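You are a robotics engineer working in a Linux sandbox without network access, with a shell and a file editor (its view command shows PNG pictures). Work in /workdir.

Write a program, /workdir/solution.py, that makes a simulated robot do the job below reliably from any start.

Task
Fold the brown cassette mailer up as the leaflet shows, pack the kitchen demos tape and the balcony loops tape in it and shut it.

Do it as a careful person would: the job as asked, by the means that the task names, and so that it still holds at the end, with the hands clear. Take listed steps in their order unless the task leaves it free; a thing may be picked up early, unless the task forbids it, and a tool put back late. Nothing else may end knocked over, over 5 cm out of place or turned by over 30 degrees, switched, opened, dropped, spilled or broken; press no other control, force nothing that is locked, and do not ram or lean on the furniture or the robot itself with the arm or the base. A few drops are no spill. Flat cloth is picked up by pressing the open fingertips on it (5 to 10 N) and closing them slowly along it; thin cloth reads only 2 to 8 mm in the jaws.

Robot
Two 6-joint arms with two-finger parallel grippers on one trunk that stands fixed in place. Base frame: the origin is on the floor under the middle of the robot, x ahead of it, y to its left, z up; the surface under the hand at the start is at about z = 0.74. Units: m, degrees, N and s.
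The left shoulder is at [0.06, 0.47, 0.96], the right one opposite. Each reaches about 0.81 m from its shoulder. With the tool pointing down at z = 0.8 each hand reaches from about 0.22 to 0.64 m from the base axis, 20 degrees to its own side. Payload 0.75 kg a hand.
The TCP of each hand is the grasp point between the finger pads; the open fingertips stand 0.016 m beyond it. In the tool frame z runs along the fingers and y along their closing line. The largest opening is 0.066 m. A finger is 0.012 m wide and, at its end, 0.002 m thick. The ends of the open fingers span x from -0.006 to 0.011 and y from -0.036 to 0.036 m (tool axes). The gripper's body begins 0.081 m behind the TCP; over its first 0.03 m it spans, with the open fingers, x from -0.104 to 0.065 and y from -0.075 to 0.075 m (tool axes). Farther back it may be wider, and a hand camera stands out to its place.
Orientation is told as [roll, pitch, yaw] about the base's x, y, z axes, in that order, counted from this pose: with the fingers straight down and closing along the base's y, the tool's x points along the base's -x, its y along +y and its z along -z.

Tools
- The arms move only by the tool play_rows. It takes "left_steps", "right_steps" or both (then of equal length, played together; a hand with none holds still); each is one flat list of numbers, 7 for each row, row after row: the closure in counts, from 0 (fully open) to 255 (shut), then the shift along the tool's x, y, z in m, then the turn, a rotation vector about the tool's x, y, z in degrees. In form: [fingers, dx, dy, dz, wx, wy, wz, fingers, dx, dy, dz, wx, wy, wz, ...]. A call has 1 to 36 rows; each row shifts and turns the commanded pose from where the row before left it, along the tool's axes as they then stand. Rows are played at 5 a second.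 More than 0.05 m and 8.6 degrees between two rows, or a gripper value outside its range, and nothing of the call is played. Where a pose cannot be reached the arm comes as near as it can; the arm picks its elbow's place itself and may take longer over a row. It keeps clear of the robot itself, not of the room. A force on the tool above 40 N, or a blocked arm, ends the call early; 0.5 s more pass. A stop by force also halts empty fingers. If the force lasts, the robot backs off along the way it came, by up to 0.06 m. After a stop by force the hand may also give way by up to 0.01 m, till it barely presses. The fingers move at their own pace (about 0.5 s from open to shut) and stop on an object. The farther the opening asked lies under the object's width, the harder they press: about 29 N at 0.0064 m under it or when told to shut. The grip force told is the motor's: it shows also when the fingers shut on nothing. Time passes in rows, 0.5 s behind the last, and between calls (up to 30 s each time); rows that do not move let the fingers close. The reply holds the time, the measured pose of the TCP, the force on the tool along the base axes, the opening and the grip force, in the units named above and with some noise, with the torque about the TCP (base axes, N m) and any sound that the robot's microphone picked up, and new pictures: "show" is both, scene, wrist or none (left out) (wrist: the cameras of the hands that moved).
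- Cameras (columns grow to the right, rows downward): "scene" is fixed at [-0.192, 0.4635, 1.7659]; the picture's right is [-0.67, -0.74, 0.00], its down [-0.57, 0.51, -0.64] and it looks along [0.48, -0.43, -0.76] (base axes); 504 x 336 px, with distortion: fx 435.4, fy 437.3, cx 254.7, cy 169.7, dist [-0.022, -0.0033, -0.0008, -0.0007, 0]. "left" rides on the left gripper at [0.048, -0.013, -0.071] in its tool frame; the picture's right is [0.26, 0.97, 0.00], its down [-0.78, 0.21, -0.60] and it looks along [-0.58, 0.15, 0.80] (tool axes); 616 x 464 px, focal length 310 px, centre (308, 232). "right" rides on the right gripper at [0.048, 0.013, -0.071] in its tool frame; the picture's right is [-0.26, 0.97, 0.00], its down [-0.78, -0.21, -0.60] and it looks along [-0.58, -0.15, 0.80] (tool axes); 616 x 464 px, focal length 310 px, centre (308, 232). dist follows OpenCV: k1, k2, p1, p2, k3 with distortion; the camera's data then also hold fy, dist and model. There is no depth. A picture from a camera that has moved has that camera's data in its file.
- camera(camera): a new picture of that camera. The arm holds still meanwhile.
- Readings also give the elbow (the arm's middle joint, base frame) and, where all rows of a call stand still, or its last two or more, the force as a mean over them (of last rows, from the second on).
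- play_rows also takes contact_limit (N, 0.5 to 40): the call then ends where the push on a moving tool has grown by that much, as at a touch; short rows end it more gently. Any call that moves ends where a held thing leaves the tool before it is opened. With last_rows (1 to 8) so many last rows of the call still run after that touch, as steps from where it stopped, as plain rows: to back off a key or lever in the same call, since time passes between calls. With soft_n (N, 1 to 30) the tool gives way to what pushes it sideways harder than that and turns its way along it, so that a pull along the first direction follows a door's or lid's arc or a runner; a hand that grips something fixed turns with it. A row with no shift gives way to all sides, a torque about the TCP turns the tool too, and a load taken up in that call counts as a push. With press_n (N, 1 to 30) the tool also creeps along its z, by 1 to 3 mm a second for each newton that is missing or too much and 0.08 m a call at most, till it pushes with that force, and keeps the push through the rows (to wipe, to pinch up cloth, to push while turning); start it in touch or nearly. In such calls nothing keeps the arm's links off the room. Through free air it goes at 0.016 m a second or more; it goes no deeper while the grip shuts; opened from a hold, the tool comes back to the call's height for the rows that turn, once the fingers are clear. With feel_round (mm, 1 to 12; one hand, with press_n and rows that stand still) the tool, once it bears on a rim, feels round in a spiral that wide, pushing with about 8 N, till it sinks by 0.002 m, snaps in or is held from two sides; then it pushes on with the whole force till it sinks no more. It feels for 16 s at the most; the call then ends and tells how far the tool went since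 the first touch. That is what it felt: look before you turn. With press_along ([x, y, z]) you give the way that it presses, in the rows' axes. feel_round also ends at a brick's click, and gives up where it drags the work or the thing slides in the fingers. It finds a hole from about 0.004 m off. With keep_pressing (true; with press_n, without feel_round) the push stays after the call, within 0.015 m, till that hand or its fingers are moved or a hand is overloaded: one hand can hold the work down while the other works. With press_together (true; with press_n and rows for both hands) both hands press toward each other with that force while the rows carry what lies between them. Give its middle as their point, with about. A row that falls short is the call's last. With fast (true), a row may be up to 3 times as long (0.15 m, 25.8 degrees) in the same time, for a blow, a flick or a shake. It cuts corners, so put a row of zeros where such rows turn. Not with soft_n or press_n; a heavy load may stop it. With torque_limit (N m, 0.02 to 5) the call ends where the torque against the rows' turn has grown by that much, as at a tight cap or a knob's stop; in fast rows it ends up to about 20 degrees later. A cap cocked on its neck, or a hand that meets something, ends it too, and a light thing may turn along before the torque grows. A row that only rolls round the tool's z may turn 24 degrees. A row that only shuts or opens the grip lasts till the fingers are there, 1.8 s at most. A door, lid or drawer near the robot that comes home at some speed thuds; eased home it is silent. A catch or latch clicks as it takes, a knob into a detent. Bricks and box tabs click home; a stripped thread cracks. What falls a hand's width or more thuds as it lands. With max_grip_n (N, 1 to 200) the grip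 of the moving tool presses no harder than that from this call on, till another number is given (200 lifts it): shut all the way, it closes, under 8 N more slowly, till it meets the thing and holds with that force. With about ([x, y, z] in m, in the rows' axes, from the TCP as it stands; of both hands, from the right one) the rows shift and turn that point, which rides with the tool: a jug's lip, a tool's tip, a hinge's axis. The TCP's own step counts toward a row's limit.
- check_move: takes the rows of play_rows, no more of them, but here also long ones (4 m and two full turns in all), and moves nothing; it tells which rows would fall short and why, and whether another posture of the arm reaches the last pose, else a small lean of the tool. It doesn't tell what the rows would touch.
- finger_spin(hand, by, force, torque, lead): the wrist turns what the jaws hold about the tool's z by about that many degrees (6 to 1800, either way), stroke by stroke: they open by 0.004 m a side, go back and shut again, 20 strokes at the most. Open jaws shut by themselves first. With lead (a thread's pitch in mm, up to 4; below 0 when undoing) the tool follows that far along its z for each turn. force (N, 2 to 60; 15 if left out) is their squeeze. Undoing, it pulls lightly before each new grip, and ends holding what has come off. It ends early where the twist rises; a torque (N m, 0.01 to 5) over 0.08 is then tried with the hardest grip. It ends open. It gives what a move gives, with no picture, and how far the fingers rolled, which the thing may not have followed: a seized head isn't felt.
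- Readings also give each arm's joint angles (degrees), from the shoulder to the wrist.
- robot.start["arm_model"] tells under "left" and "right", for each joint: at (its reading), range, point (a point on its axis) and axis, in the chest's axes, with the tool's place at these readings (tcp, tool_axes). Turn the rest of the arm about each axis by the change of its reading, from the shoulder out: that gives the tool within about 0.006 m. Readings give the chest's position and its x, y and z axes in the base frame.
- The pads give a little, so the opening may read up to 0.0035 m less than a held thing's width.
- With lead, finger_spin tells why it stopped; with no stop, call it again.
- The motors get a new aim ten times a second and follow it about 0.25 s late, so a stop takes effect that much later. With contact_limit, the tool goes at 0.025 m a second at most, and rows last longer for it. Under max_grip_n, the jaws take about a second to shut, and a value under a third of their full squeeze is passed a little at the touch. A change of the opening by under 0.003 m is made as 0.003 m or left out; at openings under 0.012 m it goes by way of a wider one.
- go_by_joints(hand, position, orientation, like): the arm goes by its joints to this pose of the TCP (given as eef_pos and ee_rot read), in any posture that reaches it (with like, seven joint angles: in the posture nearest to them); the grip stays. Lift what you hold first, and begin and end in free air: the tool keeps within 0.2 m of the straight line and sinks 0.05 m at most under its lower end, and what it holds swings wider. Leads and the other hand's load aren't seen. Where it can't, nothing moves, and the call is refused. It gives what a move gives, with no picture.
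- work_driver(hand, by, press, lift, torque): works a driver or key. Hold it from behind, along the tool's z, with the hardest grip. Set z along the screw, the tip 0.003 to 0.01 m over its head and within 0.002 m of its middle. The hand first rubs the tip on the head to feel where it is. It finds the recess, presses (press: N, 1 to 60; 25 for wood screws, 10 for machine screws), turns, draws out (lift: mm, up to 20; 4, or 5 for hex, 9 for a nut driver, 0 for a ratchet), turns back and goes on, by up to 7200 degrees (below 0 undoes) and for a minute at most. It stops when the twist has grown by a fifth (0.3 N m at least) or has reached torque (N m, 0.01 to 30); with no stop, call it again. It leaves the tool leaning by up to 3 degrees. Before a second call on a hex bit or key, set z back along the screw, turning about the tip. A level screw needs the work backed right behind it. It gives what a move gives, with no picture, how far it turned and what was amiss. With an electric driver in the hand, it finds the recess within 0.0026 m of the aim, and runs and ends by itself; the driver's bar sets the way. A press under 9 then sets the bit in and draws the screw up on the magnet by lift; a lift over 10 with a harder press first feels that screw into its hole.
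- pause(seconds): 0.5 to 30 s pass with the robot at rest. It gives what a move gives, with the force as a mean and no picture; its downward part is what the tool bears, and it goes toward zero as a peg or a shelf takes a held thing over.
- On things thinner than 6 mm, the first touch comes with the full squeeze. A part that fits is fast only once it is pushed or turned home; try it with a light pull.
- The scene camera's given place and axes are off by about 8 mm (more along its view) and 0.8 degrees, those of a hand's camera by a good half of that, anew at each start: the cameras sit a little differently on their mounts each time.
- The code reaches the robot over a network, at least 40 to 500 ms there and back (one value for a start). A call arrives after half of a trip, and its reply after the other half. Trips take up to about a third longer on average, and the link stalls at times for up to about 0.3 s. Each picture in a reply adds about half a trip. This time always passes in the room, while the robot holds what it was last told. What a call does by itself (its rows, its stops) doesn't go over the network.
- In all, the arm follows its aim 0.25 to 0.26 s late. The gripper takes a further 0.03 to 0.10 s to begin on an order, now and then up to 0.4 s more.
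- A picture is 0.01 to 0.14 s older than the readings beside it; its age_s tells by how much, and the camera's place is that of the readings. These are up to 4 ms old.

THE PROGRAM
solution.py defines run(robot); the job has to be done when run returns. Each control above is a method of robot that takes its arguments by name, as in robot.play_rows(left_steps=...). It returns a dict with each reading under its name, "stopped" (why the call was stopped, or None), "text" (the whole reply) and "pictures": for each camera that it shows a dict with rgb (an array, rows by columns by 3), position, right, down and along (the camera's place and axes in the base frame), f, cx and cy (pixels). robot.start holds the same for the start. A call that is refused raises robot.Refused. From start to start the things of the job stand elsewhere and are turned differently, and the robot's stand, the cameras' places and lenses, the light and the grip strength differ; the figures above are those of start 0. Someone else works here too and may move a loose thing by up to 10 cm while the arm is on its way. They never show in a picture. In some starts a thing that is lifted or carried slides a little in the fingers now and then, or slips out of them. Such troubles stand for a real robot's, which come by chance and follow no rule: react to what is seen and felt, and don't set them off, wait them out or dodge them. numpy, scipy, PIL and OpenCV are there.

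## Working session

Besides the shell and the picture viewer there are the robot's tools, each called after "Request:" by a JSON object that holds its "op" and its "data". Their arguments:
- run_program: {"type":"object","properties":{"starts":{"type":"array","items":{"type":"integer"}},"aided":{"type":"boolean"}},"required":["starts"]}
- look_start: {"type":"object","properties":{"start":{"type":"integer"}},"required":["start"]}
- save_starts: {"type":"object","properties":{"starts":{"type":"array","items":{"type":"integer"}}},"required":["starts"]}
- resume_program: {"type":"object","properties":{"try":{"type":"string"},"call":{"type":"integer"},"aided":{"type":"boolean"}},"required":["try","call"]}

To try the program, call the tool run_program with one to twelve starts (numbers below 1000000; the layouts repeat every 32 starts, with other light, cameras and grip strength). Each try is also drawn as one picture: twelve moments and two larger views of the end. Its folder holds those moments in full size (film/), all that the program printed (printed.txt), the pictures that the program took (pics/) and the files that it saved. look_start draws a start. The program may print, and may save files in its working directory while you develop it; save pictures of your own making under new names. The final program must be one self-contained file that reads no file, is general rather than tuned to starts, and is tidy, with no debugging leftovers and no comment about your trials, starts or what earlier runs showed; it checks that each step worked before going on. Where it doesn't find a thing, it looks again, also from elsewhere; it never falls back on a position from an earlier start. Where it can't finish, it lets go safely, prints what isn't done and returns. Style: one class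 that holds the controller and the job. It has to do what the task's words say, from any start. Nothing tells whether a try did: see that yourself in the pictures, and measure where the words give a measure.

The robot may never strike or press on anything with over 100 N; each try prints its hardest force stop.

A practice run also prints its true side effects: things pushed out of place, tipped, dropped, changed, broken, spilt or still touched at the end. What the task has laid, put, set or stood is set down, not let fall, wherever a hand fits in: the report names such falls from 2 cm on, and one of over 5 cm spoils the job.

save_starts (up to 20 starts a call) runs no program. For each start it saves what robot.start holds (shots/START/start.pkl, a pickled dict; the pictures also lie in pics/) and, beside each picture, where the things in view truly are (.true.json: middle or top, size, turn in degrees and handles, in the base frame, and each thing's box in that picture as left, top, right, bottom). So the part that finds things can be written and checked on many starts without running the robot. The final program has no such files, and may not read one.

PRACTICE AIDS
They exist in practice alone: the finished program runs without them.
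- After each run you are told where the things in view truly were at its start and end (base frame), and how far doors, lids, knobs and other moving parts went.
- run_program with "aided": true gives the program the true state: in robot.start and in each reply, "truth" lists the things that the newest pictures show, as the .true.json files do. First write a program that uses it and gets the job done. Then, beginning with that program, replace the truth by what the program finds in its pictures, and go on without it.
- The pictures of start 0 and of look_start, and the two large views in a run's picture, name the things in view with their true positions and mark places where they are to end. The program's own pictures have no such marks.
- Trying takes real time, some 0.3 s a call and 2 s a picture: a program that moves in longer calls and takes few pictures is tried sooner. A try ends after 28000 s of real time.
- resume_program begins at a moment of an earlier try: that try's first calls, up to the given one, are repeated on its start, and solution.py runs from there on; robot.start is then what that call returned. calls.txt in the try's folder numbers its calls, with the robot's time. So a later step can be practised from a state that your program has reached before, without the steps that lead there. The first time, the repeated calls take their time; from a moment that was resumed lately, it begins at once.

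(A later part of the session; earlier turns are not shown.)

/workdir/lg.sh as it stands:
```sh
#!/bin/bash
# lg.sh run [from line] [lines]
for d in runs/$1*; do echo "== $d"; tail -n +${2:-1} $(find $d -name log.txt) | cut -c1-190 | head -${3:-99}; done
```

```bash
cd /workdir; for d in runs/092*; do echo "== $d"; grep -hE "Setback|Stopped|STOP| (clos|move) w|heard|Done" $d/log.txt | grep -v "left the tool" | sed -E 's/ tip \[[^]]*\]//; s/ (ba|fr)=[0-9.]+//g; s/held up//'| cut -c1-110; done
```

```text
== runs/092_start59
300 clos w25.7 g4 F [2. 5. 1.] dy 2 z0 ro=88.9 rt=90.8 ri=72.5
301 clos w8.2 g23 F [-3. -6.  0.] dy 0 z1 ro=90.0 rt=70.3 ri=109.8
304 move w8.6 g24 F [4. 9. 0.] dy 3 z2 ro=90.0 rt=68.8 ri=111.2
305 move w9.0 g17 F [ 3. 10. 21.] dy -1 z3 ro=89.7 rt=79.2 ri=101.2
   6.2  306 heard click, click
352 clos w28.9 g8 F [-3.  1. 12.] dy -10 z0 lo=89.8 lt=98.4 li=60.9
353 clos w8.2 g22 F [-2.  1. -2.] dy -10 z1 lo=89.8 lt=75.6 li=104.7
356 move w8.6 g21 F [ 3. -2. -0.] dy -13 z1 lo=89.7 lt=79.5 li=100.9
  357 heard click, click
357 move w8.6 g16 F [ 3. -7. 19.] dy -9 z2 lo=89.6 lt=83.6 li=96.8
Done: both tapes are packed and the mailer is shut.
== runs/092_start62
293 clos w26.9 g1 F [ 5. 11.  3.] dy 9 z0 ro=89.2 rt=59.6 ri=107.3
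294 clos w8.2 g32 F [-1. -1.  0.] dy 4 z1 ro=90.3 rt=62.0 ri=117.7
297 move w11.4 g16 F [ 4.  8. -1.] dy -2 z15 ro=89.9 rt=67.4 ri=111.1
298 move w8.7 g16 F [-1.  3. 27.] dy -8 z0 ro=90.0 rt=71.6 ri=108.6
   -2.6303 move w11.0 g18 F [-0. -2. -7.] dy -3 z16 ro=89.9 rt=68.3 ri=110.6
304 move w8.5 g20 F [ 4. 15. 19.] dy -10 z1 ro=89.9 rt=71.0 ri=109.1
   2.1309 move w8.4 g20 F [2. 4. 1.] dy 2 z1 ro=90.0 rt=67.9 ri=112.0
  310 heard click, click
310 move w8.8 g15 F [ 2. 10. 21.] dy -8 z7 ro=89.6 rt=81.7 ri=98.7
354 clos w28.1 g7 F [-1. -1. 13.] dy -10 z0 lo=89.5 lt=98.2 li=61.5
355 clos w8.8 g8 F [ 1. -1. -0.] dy -12 z1 lo=89.9 lt=72.4 li=107.8
358 move w8.6 g22 F [-0. -0.  0.] dy -11 z1 lo=89.7 lt=77.7 li=102.6
  359 heard click, click
359 move w8.6 g16 F [ 1. -8. 22.] dy -8 z2 lo=89.6 lt=85.5 li=95.0
Done: both tapes are packed and the mailer is shut.
== runs/092_start63
263 clos w26.6 g0 F [ 4. 11.  3.] dy 13 z0 ro=89.3 rt=72.7 ri=99.8
264 clos w8.4 g22 F [-3. -5.  0.] dy 2 z1 ro=90.0 rt=69.6 ri=110.5
267 move w10.6 g16 F [ 1.  1. -0.] dy -1 z14 ro=89.8 rt=70.2 ri=109.0
268 move w8.5 g18 F [-1.  2. 23.] dy -8 z0 ro=90.0 rt=75.6 ri=104.7
   -1.7273 move w8.5 g21 F [ 5.  9. -3.] dy 3 z2 ro=89.7 rt=79.3 ri=101.1
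  274 heard click, click
274 move w8.5 g17 F [ 5. 16. 19.] dy -8 z1 ro=89.7 rt=80.1 ri=100.3
318 clos w27.9 g4 F [-4.  3. 11.] dy -9 z0 lo=89.0 lt=97.9 li=62.7
319 clos w8.5 g13 F [-2.  1.  0.] dy -9 z1 lo=90.0 lt=70.3 li=109.7
322 move w8.5 g19 F [ 2. -1. -0.] dy -11 z2 lo=89.8 lt=74.2 li=106.0
  323 heard click, click
323 move w8.5 g16 F [  2. -10.  20.] dy -8 z2 lo=89.8 lt=82.4 li=98.1
Done: both tapes are packed and the mailer is shut.
== runs/092_start65
275 clos w27.7 g1 F [ 5. 12.  4.] dy 12 z0 ro=89.1 rt=74.2 ri=96.1
276 clos w8.2 g33 F [-0.  3.  1.] dy 4 z1 ro=90.0 rt=69.7 ri=110.4
279 move w12.1 g18 F [ 0. -3. -1.] dy -2 z15 ro=89.7 rt=70.1 ri=107.6
  280 heard click, click
280 move w8.6 g19 F [-0.  8. 27.] dy -7 z0 ro=90.0 rt=79.9 ri=100.5
325 clos w28.1 g6 F [-0. -1.  9.] dy -10 z0 lo=89.0 lt=97.8 li=62.8
326 clos w8.6 g12 F [-1.  2. -1.] dy -8 z1 lo=90.0 lt=69.7 li=110.4
329 move w8.6 g19 F [ 3. -1.  1.] dy -11 z1 lo=89.9 lt=72.6 li=107.5
  330 heard click, click
330 move w8.6 g15 F [ 1. -7. 21.] dy -7 z2 lo=90.0 lt=85.2 li=95.3
Done: both tapes are packed and the mailer is shut.
== runs/092_start66
295 clos w26.7 g1 F [0. 5. 0.] dy 8 z2 ro=88.9 rt=74.5 ri=93.3
296 clos w8.3 g23 F [-0. -1.  1.] dy 2 z1 ro=90.0 rt=69.7 ri=110.4
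299 move w10.6 g18 F [ 2.  4. -5.] dy -0 z17 ro=89.9 rt=69.8 ri=109.6
  300 heard click, click
300 move w8.6 g17 F [-1.  3. 26.] dy -9 z0 ro=90.3 rt=80.2 ri=100.2
344 clos w27.7 g3 F [-3.  1.  7.] dy -7 z0 lo=89.0 lt=95.4 li=66.0
345 clos w8.3 g29 F [-0.  0. -2.] dy -8 z1 lo=90.0 lt=70.0 li=110.1
348 move w8.6 g16 F [-0.  0.  0.] dy -10 z31 lo=89.8 lt=74.2 li=106.0
  349 heard click, click
349 move w8.6 g17 F [-8.  1. 25.] dy 2 z0 lo=90.3 lt=80.8 li=99.6
Done: both tapes are packed and the mailer is shut.
== runs/092_start67
271 clos w26.6 g0 F [4. 9. 2.] dy 2 z0 ro=88.8 rt=87.3 ri=76.2
272 clos w8.4 g20 F [-4. -8.  0.] dy 0 z1 ro=89.9 rt=71.5 ri=108.6
275 move w8.6 g22 F [ 0. -1. -3.] dy 3 z3 ro=89.9 rt=69.6 ri=110.4
  276 heard click, click
276 move w8.8 g16 F [ 2.  9. 19.] dy -3 z2 ro=89.6 rt=82.0 ri=98.4
327 clos w28.6 g10 F [-4.  2. 16.] dy -11 z0 lo=90.1 lt=98.7 li=60.1
328 clos w8.4 g24 F [ 1. -0. -0.] dy -13 z1 lo=89.8 lt=74.5 li=105.8
331 move w8.6 g20 F [ 2. -2. -0.] dy -16 z2 lo=89.7 lt=78.9 li=101.4
  332 heard click, click
332 move w8.6 g18 F [  1. -10.  22.] dy -14 z3 lo=89.6 lt=84.0 li=96.5
Done: both tapes are packed and the mailer is shut.
== runs/092_start68
273 clos w25.9 g1 F [-3. -6.  1.] dy 6 z1 ro=88.9 rt=62.5 ri=102.8
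274 clos w8.8 g11 F [-5. -8. -0.] dy 1 z2 ro=90.0 rt=68.9 ri=111.2
277 move w12.6 g15 F [ 5.  8. -5.] dy -2 z20 ro=89.8 rt=68.7 ri=108.9
278 move w8.4 g16 F [-1.  4. 26.] dy -10 z0 ro=90.0 rt=72.5 ri=107.7
   -1.6283 move w10.5 g18 F [ 5. 10. -5.] dy 0 z14 ro=89.9 rt=69.2 ri=110.1
284 move w8.4 g23 F [ 2. 13. 21.] dy -9 z1 ro=89.9 rt=72.0 ri=108.2
   9.4289 move w10.1 g16 F [4. 7. 0.] dy -1 z13 ro=90.0 rt=68.5 ri=111.3
290 move w8.4 g21 F [ 6. 16. 17.] dy -12 z1 ro=89.9 rt=71.0 ri=109.1
   11.9295 move w9.1 g20 F [0. 2. 1.] dy 2 z13 ro=90.0 rt=69.7 ri=110.4
296 move w8.4 g19 F [ 0.  5. 23.] dy -6 z1 ro=89.8 rt=73.5 ri=106.7
   6.7301 move w8.8 g20 F [2. 2. 1.] dy 5 z3 ro=89.9 rt=72.2 ri=108.0
  302 heard click, click
302 move w8.8 g21 F [ 4. 14. 23.] dy 1 z8 ro=89.7 rt=80.6 ri=99.8
348 clos w26.9 g1 F [-2.  1. -0.] dy -8 z1 lo=88.6 lt=84.2 li=77.8
349 clos w8.8 g13 F [-2.  2. -2.] dy -10 z4 lo=89.8 lt=75.6 li=104.6
352 move w8.8 g23 F [ 3. -3.  1.] dy -13 z2 lo=89.7 lt=79.7 li=100.7
  353 heard click, click
353 move w8.8 g15 F [ 1. -9. 19.] dy -10 z3 lo=89.6 lt=81.6 li=98.8
Setback: the right hand does not hold the balcony loops tape: it is 0.0 mm open
Done: both tapes are packed and the mailer is shut.
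== runs/092_start83
```

```bash
cd /workdir; wc -l src/*; ./lg.sh 092_start83 | tail -80
```

```text
  471 src/a_geo.py
   22 src/a_plan.py
  319 src/b_ctl.py
  620 src/c_job.py
 1432 total
== runs/092_start83
48 CAL True good [10, 9] cpu 6 [ 1.   0.3  0.1 -4.7  3.8 -1.6] [-0.7 -0.3 -0.5  5.6  1.2  1.5]
52 t106 box 318,78,-23 e[-12.5   3.6   0.3] q0.94 c0 
64 t127 box 312,192,-21 e[-13.5   3.2   0.1] q0.92 c0 ba=-0 lbe=0/0
79 t155 box 310,194,-20 e[-14.2   4.   -0.1] q0.91 c0 ba=-0 lbe=0/0
96 t185 box 309,193,-19 e[-14.4   4.   -0.2] q0.92 c0 ba=-0 lbe=5/6
113 t215 box 307,192,-19 e[-14.1   4.    0.2] q0.92 c0 ba=-0 lbe=14/15
127 t244 box 304,188,-18 e[-13.4   3.7   0.6] q0.91 c0 ba=-0 lbe=29/29
141 t269 box 314,210,-0 e[-11.9   8.   -0.2] q0.96 c0 ba=-0/-0 lbe=29/30
162 t346 box 423,212,-8 e[-12.5   6.8   0.2] q0.90 c0 
stopped by hook
```

```bash
cd /workdir; cat src/c_job.py
```

```text
    # ------------------------------------------------------------ the flat blank and the long walls

    def offset_from(self, station):
        """How far the mailer is from a place: the distance, with 2 mm counted for each degree."""
        error = twist(inv(place(*station)) @ self.box)
        return np.hypot(norm(error[:2]), 2 * error[5])

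    def drag(self, x, y):
        """Slide the mailer to a place under the left fingertips, first of all away from the tapes."""
        h, start = "left", self.box
        T = aim(h, (30, 45, 3.5), -90, -8, 15) if self.angles["back"] < 20 else aim(h, (-25, 70, 3.5), -90, 5, 15)
        self.swing(h, up(T, 90), 0)
        self.approach(h, up(T, 5))
        self.move(h, T, step=2)
        self.press(h, 11)
        self.move(h, hold=1)
        course = [place(*point, yaw_of(start)) for point in ((start[0, 3], (start[1, 3] + y) / 2), (x, y))]
        self.move(h, *[inv(start) @ box @ T for box in course], step=7, hold=1)
        self.box = course[-1]
        self.press(h, 0)
        self.move(h, up(T, 6), up(T, 90))

    def lift_ear(self, wall):
        """Pin the wall under one fingertip and curl its left ear up with the other, so that it can be gripped."""
        h, ear, length = "left", f"left {wall} ear", 46.8
        rest = max(self.angles[ear], 0)
        top, squeeze = (34, 6) if rest < 6 else (60, 7)
        inset = 64 - length * cos(rest)

        def pinned(tilt, z, opening=OPEN):
            return by_finger(shift(76 if wall == "back" else -76, 80 - inset, z) @ turn(x=tilt) @ DOWN, opening, -1)

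        rise, run = length * sin(top), inset + length * cos(top)
        span = np.hypot(rise, run)
        tilt = np.degrees(np.arctan2(rise, run) - np.arcsin(.6 * length * sin(rest) / span))
        self.swing(h, pinned(-1.7, 70), OPEN)
        self.approach(h, pinned(-1.7, 6))
        self.move(h, pinned(-1.7, 2.5), step=2)
        self.press(h, 25, -1)
        self.move(h, hold=1)
        self.move(h, opening=span - 4, hold=2, max_grip_n=squeeze)
        self.move(h, *[pinned(a, 2.5, 64 + (span - 64) * (a / tilt) ** 2)
                       for a in np.linspace(2, tilt, int(tilt / 4) + 1)], hold=1)
        self.press(h, 0)
        self.move(h, pinned(tilt, 5, span))
        self.move(h, pinned(tilt, 5) @ shift(y=2), opening=OPEN, hold=1, max_grip_n=200)
        self.angles[ear] = max(rest, .6 * (top - 14))
        self.move(h, back(self.goal(h), 30), up(back(self.goal(h), 30), 70))

    def carry(self, station, *hands):
        """Carry the mailer to a place, just clear of the table, with the hands that are on it."""
        way = inv(self.box) @ place(*station)
        self.track({h: [(move @ self.goal(h), self.arms[h].opening) for move in (shift(z=4), up(way, 4), way)]
                    for h in hands}, step=12, angle=3, hold=1)
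        self.box = place(*station)

    def take_ear(self, wall, grip, height, flipped=False):
        """Take a wall's left ear as it stands, and bring it into this grip."""
        h = "left"
        T = pose(spot(f"left {wall} ear", self.angles, 76 if wall == "back" else -76, 106, 3.5), grip[:3, :3])
        self.swing(h, up(back(T, 35), height), 28, flipped)
        self.approach(h, back(T, 35))
        self.move(h, T, step=8, hold=1)
        self.move(h, *[between(T, grip, t) for t in (.01, .2, .5, 1)], opening=0, hold=1)
        self.check_grip(h, "the ear", 1, 5)

    def leave_ear(self, height):
        T = back(self.goal("left"), 30)
        self.move("left", opening=24, hold=2)
        self.move("left", back(self.goal("left"), 15), up(T, 50), up(T, height))

    def fold_wall(self, wall, station, next_station):
        """Bend the back or front wall well past upright by its left ear, then carry the mailer on by it."""
        h, ear, now = "left", f"left {wall} ear", self.angles[wall]
        x, heading, ear_angles, most, rest = WALL_FOLDS[wall]

        def grip(angle, ear_angle=None):
            ear_angle = np.interp(angle, (0, 45, 90, 130, 150), ear_angles) if ear_angle is None else ear_angle
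            return clamp(ear, {wall: angle, ear: ear_angle}, x, 106, heading, -1)

        if now < 20 and norm(self.box[:2, 3] - station[:2]) > 35:
            return self.drag(*station[:2])
        if now < 20 and self.angles[ear] < 20:
            return self.lift_ear(wall)
        if now < 20 and self.offset_from(station) > 22:
            self.take_ear(wall, clamp(ear, {ear: 50}, x, 106, -90 - max(yaw_of(self.box), 0) / 2, -1), 80)
            self.carry(station, h)
            self.angles[ear] = 30
            return self.leave_ear(80)
        self.take_ear(wall, grip(now), 130 if wall == "back" else 80, flipped=wall == "back")
        self.move(h, *[grip(a) for a in (5, 20, 45, 60, 75, 90, 110, 120, 130, most) if a > now], angle=4)
        self.angles.update({wall: rest, ear: 0})
        self.check_grip(h, "the ear", 1, 5)
        self.call("pause", seconds=30)
        self.move(h, grip(130), grip(110), grip(rest + 11), grip(rest + 3, 0), angle=5)
        self.carry(next_station, h)
        self.leave_ear(170)

    # ------------------------------------------------------------ ears and sides

    def front_grip(self, h, angle=88):
        y, lean, face = (27, 29, -1) if h == "left" else (19, 36, 1)
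        return clamp("front", {"front": angle}, -76, SIGN[h] * y, -SIGN[h] * lean, SIGN[h] * face)

    def hold_front(self, h, station):
        """Take the front wall, set it upright and hold the mailer down by it at the given place."""
        T = self.front_grip(h, self.angles["front"])
        self.swing(h, up(back(T, 60), 40), 30)
        self.approach(h, back(T, 45))
        self.move(h, T, step=12, hold=1)
        self.move(h, opening=0, hold=2)
        self.check_grip(h, "the front wall", 1, 5)
        if self.offset_from(station) > 15:
            self.carry(station, h)
        self.move(h, self.front_grip(h), angle=3)
        self.angles["front"] = 88
        self.press(h, 8)
        self.move(h, hold=1)

    def release_front(self, h):
        T = self.front_grip(h)
        self.press(h, 0)
        self.move(h, T)
        self.move(h, opening=25, hold=2)
        self.move(h, back(T, 50), up(back(T, 70), 80))

    def sweep_ear(self, h, wall):
        """Push an ear round with the closed fingertips, far enough for it to stay square."""
        ear, wall_angle = f"{h} {wall} ear", self.angles[wall]
        first, last = np.array(EAR_POSTURES[ear])

        def behind(angle, gap=5, y=117):
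            point = spot(ear, {wall: wall_angle, ear: angle}, 84.5 if wall == "back" else -84.5, y * SIGN[h], -gap)
            return aim(h, point, *first + (last - first) * np.clip(angle / 146, 0, 1))

        now = min(self.angles[ear], 60)
        beside = behind(now, 22, 134)
        self.swing(h, up(back(beside, 70), 30), 0)
        self.move(h, back(beside, 50), beside, behind(now, 22), step=15, hold=1)
        self.move(h, *[behind(a) for a in (now, 15, 30, 50, 70, 90, 110, 125, 146) if a >= now], step=8, hold=1)
        self.angles[ear] = 82
        self.call("pause", seconds=30)
        self.move(h, *[behind(a) for a in (125, 105, 85, 70)], step=8)
        self.move(h, back(behind(65), 40), up(back(behind(65), 80), 40))

    def ears_in(self, h):
        return min(self.angles[f"{h} {wall} ear"] for wall in ("front", "back")) > 68

    def fold_ears(self, h):
        self.stand_by(h)
        self.hold_front(OTHER[h], EAR_STATION)
        for wall in ("front", "back"):
            if self.angles[f"{h} {wall} ear"] <= 68:
                self.sweep_ear(h, wall)
        self.stand_by(h)
        self.release_front(OTHER[h])

    def stand_by(self, h):
        self.swing(h, inv(self.box) @ aim(h, (330, self.box[1, 3] + 260 if h == "left" else -250, 1000)))

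    def under_side(self, h, total, opening=0, lean=0, gap=0):
        """The pose in which one finger bears on a side's last panel when its creases add up to total."""
        x, outs, fores, yaws = SIDE_POSTURES[h]
        progress = np.interp(total, (0, 75, 138, 207), (0, .3, .7, 1))
        out = np.interp(total, (0, 75, 138, 180, 207, 240, 270), (*outs, outs[-1], 10, 3, 0)) + lean
        slant = np.clip(112 - out - total, 0, 90)
        y = 203 - np.interp(total, (80, 138, 180, 200, 220, 235), (26, 18, 14, 12, 6, 1)) * cos(slant)
        gap += 1 + 26 * sin(slant) + min(3, .3 * slant)
        point = spot(f"{h} inner", side_angles(h, total), x, SIGN[h] * y, -gap)
        T = aim(h, point, 180 + np.interp(progress, (0, 1), yaws), np.interp(progress, (0, 1), fores), out)
        return by_finger(T, opening, SIGN[h])

    def scoop_side(self, h, grip, tilt):
        """Tip the mailer up by the other hand's grip, get under the side, and set the mailer down again."""
        holder, s = OTHER[h], SIGN[h]
        now = np.clip(self.angles[f"{h} outer"], 0, 60)

        def tipped(k):
            return turn(x=s * tilt * k, about=(0, -83.3 * s, 0))

        self.press(holder, 0)
        self.move(holder, *[tipped(k) @ grip for k in (.25, .5, .75, 1)], step=10, angle=3)
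        T = tipped(1) @ self.under_side(h, now, 0, tilt + now, 6)
        self.swing(h, shift(0, 40 * s, 78) @ T, 0)
        self.move(h, shift(0, 40 * s, 18) @ T, T, step=15, hold=1)
        self.press(holder, 9)
        shares = np.linspace(1, 0, 7)
        self.track({holder: [(tipped(k) @ grip, 0) for k in shares],
                    h: [(tipped(k) @ self.under_side(h, 75 + (now - 75) * k, 0, (tilt + now) * k), 0)
                        for k in shares]}, step=8, angle=4)
        self.angles.update(side_angles(h, 75))

    def raise_right_side(self):
        """Lift the right side, bring the mailer within the right hand's reach, and crease the side to stay half up."""
        h = "right"
        self.stand_by(h)
        if self.side_low(h):
            self.hold_front("left", EAR_STATION)
            self.scoop_side(h, self.front_grip("left"), 25)
            self.press("left", 0)
            self.carry(RIGHT_STATION, "left", h)
            self.press("left", 10)
            self.move("left", hold=1)
            self.move(h, *[self.under_side(h, total) for total in (95, 115, 138, 160)], step=6, angle=4, hold=2)
            self.call("pause", seconds=20)
            self.move(h, *[self.under_side(h, total) for total in (138, 115, 95, 75)],
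                      self.under_side(h, 75, gap=8), step=10, angle=4)
            self.angles.update({"right outer": 51, "right top": 30, "right inner": 2})
            self.move(h, up(back(self.goal(h), 40), 40))
            self.stand_by(h)
        else:
            self.hold_front("left", RIGHT_STATION)
        self.release_front("left")

    def square_back(self):
        """Press the left fingertips on the left back ear and draw the back wall upright by it."""
        h, ear = "left", "left back ear"

        def on_ear(angle):
            point = spot(ear, {"back": angle, ear: min(self.angles[ear] - 4, 80)}, 99, 115, 1.5)
            return aim(h, point - (6, 0, 2), 90, 0, 50) @ shift(8.4, 0, 10)

        course = [on_ear(angle) for angle in np.linspace(self.angles["back"], 92, 7)]
        self.swing(h, up(back(course[0], 40), 50), 0)
        self.approach(h, up(course[0], 12))
        self.move(h, course[0], step=4)
        self.press(h, 10)
        self.move(h, course[0], *course, step=8, hold=3)
        self.angles["back"] = 90

    def reach_side(self, h):
        """Roll a side that stands half up on to level; one that has sprung back is taken between the fingers."""
        if h not in self.creased:
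            T = self.under_side(h, 75, gap=12)
            self.swing(h, up(back(T, 40), 40), 0)
            self.move(h, back(T, 40), T, step=15)
            return self.roll_over(h, 75, 95, 115, 138, 160, 180)

        def over(y, z, out, opening):
            T = aim(h, (SIDE_POSTURES[h][0], SIGN[h] * y, z), 212, 0, out)
            return by_finger(T, opening, SIGN[h]), opening

        T, opening = over(108, 100, 18, 20)
        self.swing(h, shift(-30, 30 * SIGN[h], 30) @ T, opening)
        self.approach(h, T, step=15)
        self.track({h: [over(96, 80, 22, 45), over(82, 66, 26, 64), over(66, 64, 24, 60), over(53, 59, 18, 50),
                        over(45, 52, 14, 43)]}, step=6, hold=1)

    def roll_over(self, h, *totals):
        openings = np.interp(totals, (95, 115, 138, 160, 180, 195, 207, 240), (0, 20, 50, 60, 62, 57, 54, 40))
        self.track({h: [(self.under_side(h, total, w), w) for total, w in zip(totals, openings)]},
                   step=5, angle=4, hold=1)

    def astride_side(self, h, opening, z):
        """The pose in which the outer finger lies along a side wall, and the other one is in the box."""
        T = self.under_side(h, 270, 10)
        T[1:3, 3] = SIGN[h] * (84.8 - opening / 2), z
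        return T, opening

    def wipe_side(self, h, squeeze, pull):
        """Grip both walls high up and slide down; the outward pull loads the finger that takes the inner one along."""
        def astride(z):
            return self.astride_side(h, 10, z)[0]

        self.move(h, opening=16, hold=2)
        self.move(h, astride(36))
        self.move(h, opening=0, hold=11, max_grip_n=squeeze)
        self.press(h, 10 + squeeze)
        with suppress(Setback):
            self.move(h, shift(y=SIGN[h] * pull) @ astride(4), step=3, hold=3)
        self.press(h, 0)
        self.move(h, up(self.goal(h), max(self.held_up(h), 0) + 3), hold=1)
        self.move(h, astride(self.goal(h)[2, 3]), step=10, hold=2)

    def close_side(self, h):
        """Roll the inner wall down, squeeze it to the outer one and wipe it down until its tabs click home."""
        astride, self.clicks = partial(self.astride_side, h), 0
        self.roll_over(h, *(214, 228, 238) if h in self.creased else (195, 207, 218, 228, 238))
        self.creased.append(h)
        self.press(h, 8, SIGN[h])
        self.track({h: [astride(33, 5), astride(27, 3.5)]}, step=3, angle=4, hold=2)
        self.press(h, 0)
        self.track({h: [astride(w, 4) for w in (24, 20, 16, 12, 8, 4)] + [(astride(6, 4)[0], 0)]}, step=8, hold=3)
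        for squeeze, pull in ((18, 10), (20, 18), (16, 24), (21, 12), (14, 18)):
            if self.clicks < 2 and 6 < self.width(h) < 22:
                self.wipe_side(h, squeeze, pull)
        locked = 7 < self.width(h) < 12 and self.clicks
        self.move(h, opening=22 if locked else OPEN, hold=4, max_grip_n=200)
        self.move(h, astride(0, 100)[0], shift(-40, 50 * SIGN[h]) @ astride(0, 135)[0])
        if not locked:
            self.angles.update(states(f"{h} outer")[-2])
            raise Setback(f"the {h} inner wall did not click home")
        self.angles.update({**side_angles(h, 270), f"{h} front ear": 90, f"{h} back ear": 90})

    def seat_side(self, h):
        """Press on the top of a side wall, so that its tabs are fully home."""
        aside = shift(-40, 50 * SIGN[h], 40)
        spots = [aim(h, (x, 77.5 * SIGN[h], 62), 78, 10) for x in (-15, 5, -30)]
        self.swing(h, aside @ spots[0], 0)
        for T in spots:
            self.approach(h, up(T, 8))
            self.move(h, T, step=3)
            self.press(h, 24)
            self.move(h, hold=3)
            self.press(h, 0)
            self.move(h, up(T, 15))
            if self.clicks >= 2:
                break
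        self.seated.append(h)
        self.move(h, aside @ T)

    def side_low(self, h):
        return self.angles[f"{h} outer"] < 42 and h not in self.creased

    def side_up(self, h):
        return self.angles[f"{h} outer"] > 75 and self.angles[f"{h} top"] > 60

    def side_done(self, h):
        return self.side_up(h) and h in self.seated

    def fold_right_side(self):
        h = "right"
        if self.side_up(h):
            return self.seat_side(h)
        if self.side_low(h) or self.offset_from(RIGHT_STATION) > 20:
            return self.raise_right_side()
        self.stand_by(h)
        self.square_back()
        self.reach_side(h)
        self.box = self.box @ shift(y=5)  # The mailer gives way a little as its side is pushed up.
        self.close_side(h)
        self.press("left", 0)
        self.move("left", up(self.goal("left"), 15), up(back(self.goal("left"), 50), 50))
        self.seat_side(h)

    def hold_side(self, station):
        """Take the finished right wall in the right hand, and the mailer by it to the given place."""
        h = "right"
        T = aim(h, (-5, -80, 38), 0, 35)
        self.swing(h, shift(-20, -100, 80) @ T, 35)
        self.approach(h, up(T, 35))
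        self.move(h, T, step=12)
        self.move(h, opening=0, hold=2)
        self.check_grip(h, "the side wall", 7, 12)
        if self.offset_from(station) > 10:
            self.carry(station, h)
        return T

    def release_side(self):
        T = back(self.goal("right"), 45)
        self.press("right", 0)
        self.move("right", opening=30, hold=1)
        self.move("right", T, shift(0, -70, 20) @ T)

    def fold_left_side(self):
        h = "left"
        if self.side_up(h):
            return self.seat_side(h)
        self.stand_by(h)
        grip = self.hold_side(BOX_STATION)
        self.press("right", 8)
        self.move("right", hold=1)
        if self.side_low(h):
            for wall in ("front", "back") if self.attempt or self.angles["left front ear"] < 80 else ("back",):
                self.sweep_ear(h, wall)
            self.scoop_side(h, grip, 15)
            self.roll_over(h, 75, 95, 115, 138, 160, 180)
        else:
            self.reach_side(h)
        self.release_side()
        self.close_side(h)
        self.seat_side(h)

    def bring_back(self):
        """Put the standing box back to where both hands reach it."""
        self.stand_by("left")
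        self.hold_side(BOX_STATION)
        self.release_side()

    # ------------------------------------------------------------ tapes

    def find_tape(self, name):
        """Find a tape from high up, then measure its spine from straight above."""
        h, plane = "right", place(400, -220, 0) @ shift(z=79)

        def spine(T):
            self.swing(h, inv(self.box) @ T, OPEN)
            patch, error = colour_patch([self.view(h)], TAPES[name], plane, (220, 260), TAPE[:2])
            return plane @ patch, error

        for point in ((300, -180, 1000), (330, -280, 980), (280, -80, 1010), (260, -320, 1020)):
            top, error = spine(aim(h, point))
            for _ in range(3):
                if error[0] < -70:
                    break
                was, (top, error) = top, spine(top @ aim(h, (-35, -13, 85)))
                if abs(error).max() < 9 and norm((top - was)[:3, 3]) < 12:
                    return top
        raise Setback(f"the {name} is not to be seen")

    def lay_tape(self, name, floor):
        """Stand a tape on its edge in the box, leaning forward, and let it down flat on the lower finger."""
        h, grip = "right", aim("right", (0, 0, -13), 0, 18)
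        T = inv(self.box) @ self.find_tape(name) @ grip
        self.swing(h, up(T, 60), 40)
        self.approach(h, up(T, 25))
        self.move(h, T, step=10)
        self.move(h, opening=0, hold=2)
        self.check_grip(h, f"the {name}", 13, 20)

        def leaning(angle, height=0):
            return shift(36, 0, floor + height) @ turn(y=angle - 90) @ turn(z=90) @ shift(0, -8.5, 70) @ grip

        def under_rim(angle, pitch, depth, opening):
            point = (36 - 70 * cos(angle) + depth * cos(pitch) + opening / 2 * sin(pitch), 0,
                     floor + 70 * sin(angle) - depth * sin(pitch) + opening / 2 * cos(pitch))
            return pose(point, leaning(pitch)[:3, :3]), opening

        self.move(h, up(T, 85), step=15)
        self.check_grip(h, f"the {name}", 13, 20)
        self.swing(h, shift(-50, -240, 110) @ leaning(58), angle=5)
        self.approach(h, shift(-40, -100, 90) @ leaning(55), shift(-20, 0, 75) @ leaning(53), leaning(52, 45),
                      leaning(50, 8), step=15)
        self.check_grip(h, f"the {name}", 13, 20)
        self.move(h, leaning(49, -1), step=3, hold=1)
        self.track({h: [under_rim(49, 49, 13, 17), under_rim(49, 50, 13, 26)]}, step=8, angle=4, hold=1)
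        self.track({h: [under_rim(42, 59, 11, 30), under_rim(35, 68, 9, 35), under_rim(30, 76, 7, 40)]},
                   step=4, angle=4, hold=1)
        self.track({h: [under_rim(27, 77, 1, 40), under_rim(25, 77, -8, 40)]}, step=3, angle=4, hold=1)
        T = back(self.goal(h), 60)
        self.move(h, T, shift(-50, -20, 45) @ T, shift(-50, -120, 60) @ T)

    def centre_tape(self, name, offset, top):
        """Feel that a tape lies flat, and draw it to the middle of the back wall, clear of flap and wings."""
        h = "right"
        T = shift(-12, offset[1], top + 1) @ turn(y=-20) @ turn(z=90) @ aim(h, (0, 0, 0), 0, 20)
        self.swing(h, shift(-80, -130, 130) @ T, 0)
        self.approach(h, back(T, 80), back(T, 20))
        self.move(h, T, step=4)
        self.press(h, 5)
        self.move(h, hold=2)
        flat = abs(self.held_up(h) + 1) < 6
        self.move(h, shift(np.clip(16 - offset[0], 0, 20), -offset[1]) @ T, step=2, hold=2)
        self.press(h, 0)
        T = back(self.goal(h), 85)
        self.move(h, up(self.goal(h), 5), T, shift(-40, -120, 45) @ T)
        if flat:
            self.packed.append(name)

    def pack_tape(self, name):
        floor = CARD + TAPE[1] * len(self.packed)
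        if self.offset_from(BOX_STATION) > 25:
            return self.bring_back()
        self.stand_by("left")
        patch, error = colour_patch(self.views, TAPES[name], self.box @ shift(z=floor + TAPE[1]), (52, 76), TAPE[::2])
        if error[0] < -60:
            return self.lay_tape(name, floor)
        self.centre_tape(name, np.clip(patch[:2, 3], -20, 20) * (abs(error).max() < 14), floor + TAPE[1])

    # ------------------------------------------------------------ the lid

    def crease_flap(self):
        h = "left"
        if self.offset_from(BOX_STATION) > 25:
            return self.bring_back()

        def grip(angle):
            return clamp("flap", {**self.angles, "flap": angle}, 240, 36, -118, 1)

        now = self.angles["flap"]
        self.stand_by("right")
        self.swing(h, up(back(grip(now), 70), 20), 30)
        self.approach(h, back(grip(now), 45))
        self.move(h, grip(now), step=12, hold=1)
        self.move(h, opening=0, hold=2)
        self.check_grip(h, "the tuck flap", 1, 5)
        self.press(h, 10)
        self.move(h, hold=1)
        self.move(h, *[grip(a) for a in (15, 30, 45, 60, 75, 90, 110, 132) if a > now], angle=4, hold=1)
        self.angles["flap"] = 76
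        self.call("pause", seconds=30)
        self.move(h, grip(110), grip(90), grip(76), angle=4)
        self.press(h, 0)
        self.move(h, opening=20, hold=2)
        self.move(h, back(grip(76), 50), up(back(grip(76), 80), 40))

    def crease_wing(self, h):
        """Hold the front wall in the other hand and push a wing round until it stays square to the lid."""
        holder, wing, s = OTHER[h], f"{h} wing", SIGN[h]
        y, lean, face, duck = (-22, 8, -1, 22) if holder == "left" else (27, 38, 1, 0)
        T = clamp("front", WALLS_UP, -91, -s * y, s * lean, -s * face)
        way_in = [back(pose(T[:3, 3], (turn(y=-k * duck) @ T)[:3, :3]), distance)
                  for distance, k in ((60, 1), (32, 1), (10, 1), (0, .6), (0, 0))]
        way_in[0] = shift(-20, -40 * s, 20) @ way_in[0]
        stops, postures = list(WING_POSTURES[h]), np.array(list(WING_POSTURES[h].values()))

        def behind(angle, gap=4):
            lid = self.angles["lid"] + np.interp(angle, (0, 20, 60, 140), (0, 6, 6, -3))
            point = spot(wing, {**WALLS_UP, "lid": lid, wing: angle}, 155.5, 110 * s, -gap)
            return aim(h, point, *[np.interp(angle, stops, course) for course in postures.T])

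        self.stand_by(h)
        self.swing(holder, way_in[0], 30)
        self.approach(holder, way_in[1])
        self.move(holder, *way_in[2:], step=10, hold=1)
        self.move(holder, opening=0, hold=2)
        self.check_grip(holder, "the front wall", 1, 5)
        if self.offset_from(BOX_STATION) > 10:
            self.carry(BOX_STATION, holder)
        self.press(holder, 10)
        self.move(holder, hold=1)
        now = np.clip(self.angles[wing], 0, 70)
        self.swing(h, up(back(behind(now, 20), 60), 20), 0)
        self.move(h, back(behind(now, 20), 40), behind(now, 20), step=15, hold=1)
        self.move(h, *[behind(a) for a in (now, 15, 30, 50, 70, 90, 110, 125, 140, 155, stops[-1]) if a >= now],
                  step=8, hold=1)
        self.angles[wing] = 96
        self.call("pause", seconds=30)
        self.move(h, *[behind(a) for a in (140, 120, 100, 80, 62)], step=8)
        self.move(h, back(behind(60), 40), up(back(behind(60), 80), 40))
        self.press(holder, 0)
        self.move(holder, opening=26, hold=2)
        self.move(holder, *way_in[-2::-1], step=15)

    def shut_lid(self):
        """Straddle the corner of lid and flap, bring it down with the flap squeezed in, and press the lid home."""
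        h, now = "left", self.angles["lid"]

        def leaning(point, fore):
            return pose(point) @ turn(y=-fore) @ turn(x=-15) @ turn(z=-90) @ DOWN

        def astride(lid):
            flap = np.interp(lid - now, (0, 15), (self.angles["flap"], np.interp(lid, (15, 35, 54, 66, 70),
                                                                                 (86, 92, 116, 116, 110))))
            angles = {**WALLS_UP, "lid": lid, "flap": flap}
            a, b = spot("flap", angles, 244, 0), spot("lid", angles, 212 - np.interp(lid, (0, 8, 50), (8, 12, 28)), 0)
            return leaning((a + b) / 2, np.degrees(np.arctan2(b[2] - a[2], b[0] - a[0]))), norm(b - a)

        def on_lid(lid, opening, fore):
            return by_finger(leaning(spot("lid", {**WALLS_UP, "lid": lid}, 184, 0), fore), opening, 1), opening

        T, opening = astride(now)
        self.stand_by("right")
        self.swing(h, shift(0, 10, 40) @ T, opening + 8)
        self.approach(h, up(T, 10))
        self.move(h, T, step=3)
        self.press(h, 4, fore=1)
        self.track({h: [astride(a) for a in (now + 4, 15, 22, 28, 35, 42, 48, 54, 58, 62, 66, 70) if a >= now + 4]},
                   step=4, angle=4, hold=1)
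        self.track({h: [on_lid(71, 44, 28), on_lid(76, 56, 22)]}, step=4, angle=4, hold=1)
        self.press(h, 10, 1)
        self.track({h: [on_lid(a, 62, 15) for a in (80, 84, 87, 90)]}, step=4, angle=4, hold=2)
        self.press(h, 16, 1)
        self.move(h, hold=4)
        if self.held_up(h) > 7:
            raise Setback("the lid does not go down")
        self.angles.update(lid=90, flap=90)
        self.call("pause", seconds=10)
        self.press(h, 0)
        self.move(h, up(self.goal(h), 100))

    # ------------------------------------------------------------ the job

    def stages(self):
        """The job in order: what is to be done, its test, the step toward it, and the creases that this changes."""
        def at_least(panel, angle):
            return lambda: self.angles[panel] > angle

        for wall, stations in (("back", (BACK_STATION, FRONT_STATION)), ("front", (FRONT_STATION, EAR_STATION))):
            yield (f"{wall} wall up", at_least(wall, 66), partial(self.fold_wall, wall, *stations),
                   (wall, f"left {wall} ear"))
        for h in SIGN:
            yield (f"{h} ears in", partial(self.ears_in, h), partial(self.fold_ears, h),
                   ("back", "front", f"{h} back ear", f"{h} front ear"))
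        yield ("right side rolled", partial(self.side_done, "right"), self.fold_right_side,
               ("front", "back", "left front ear", "right outer"))
        yield "left side rolled", partial(self.side_done, "left"), self.fold_left_side, ("lid", "left outer")
        for name in TAPES:
            yield f"{name} packed", lambda name=name: name in self.packed, partial(self.pack_tape, name), ("lid",)
        yield "tuck flap bent", at_least("flap", 65), self.crease_flap, ("lid", "flap")
        for h in SIGN:
            yield f"{h} wing bent", at_least(f"{h} wing", 60), partial(self.crease_wing, h), ("lid", f"{h} wing")
        yield "lid shut", at_least("lid", 87), self.shut_lid, ("lid", "flap")

    def succeeds(self, action, *arguments):
        try:
            action(*arguments)
        except Setback as setback:
            print(f"Setback: {setback}")
            self.let_go()
            return False
        return True

    def attain(self, done, step, changed):
        """Repeat a step, and look after each, until its test holds."""
        for self.attempt in range(TRIES):
            if done():
                return
            self.succeeds(step)
            if not any(self.succeeds(self.look, changed) for _ in range(3)):
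                raise Setback("the mailer could not be measured")
        if not done():
            raise Setback("it did not work in several tries")

    def run(self):
        stages = list(self.stages())
        try:
            self.calibrate()
            self.look()
            while stages:
                self.attain(*stages[0][1:])
                stages.pop(0)
            print("Done: both tapes are packed and the mailer is shut.")
        except Setback as setback:
            print(f"Stopped: {setback}. Not done: {', '.join(stage[0] for stage in stages)}.")
            self.let_go()


def run(robot):
    MailerPacker(robot).run()
```

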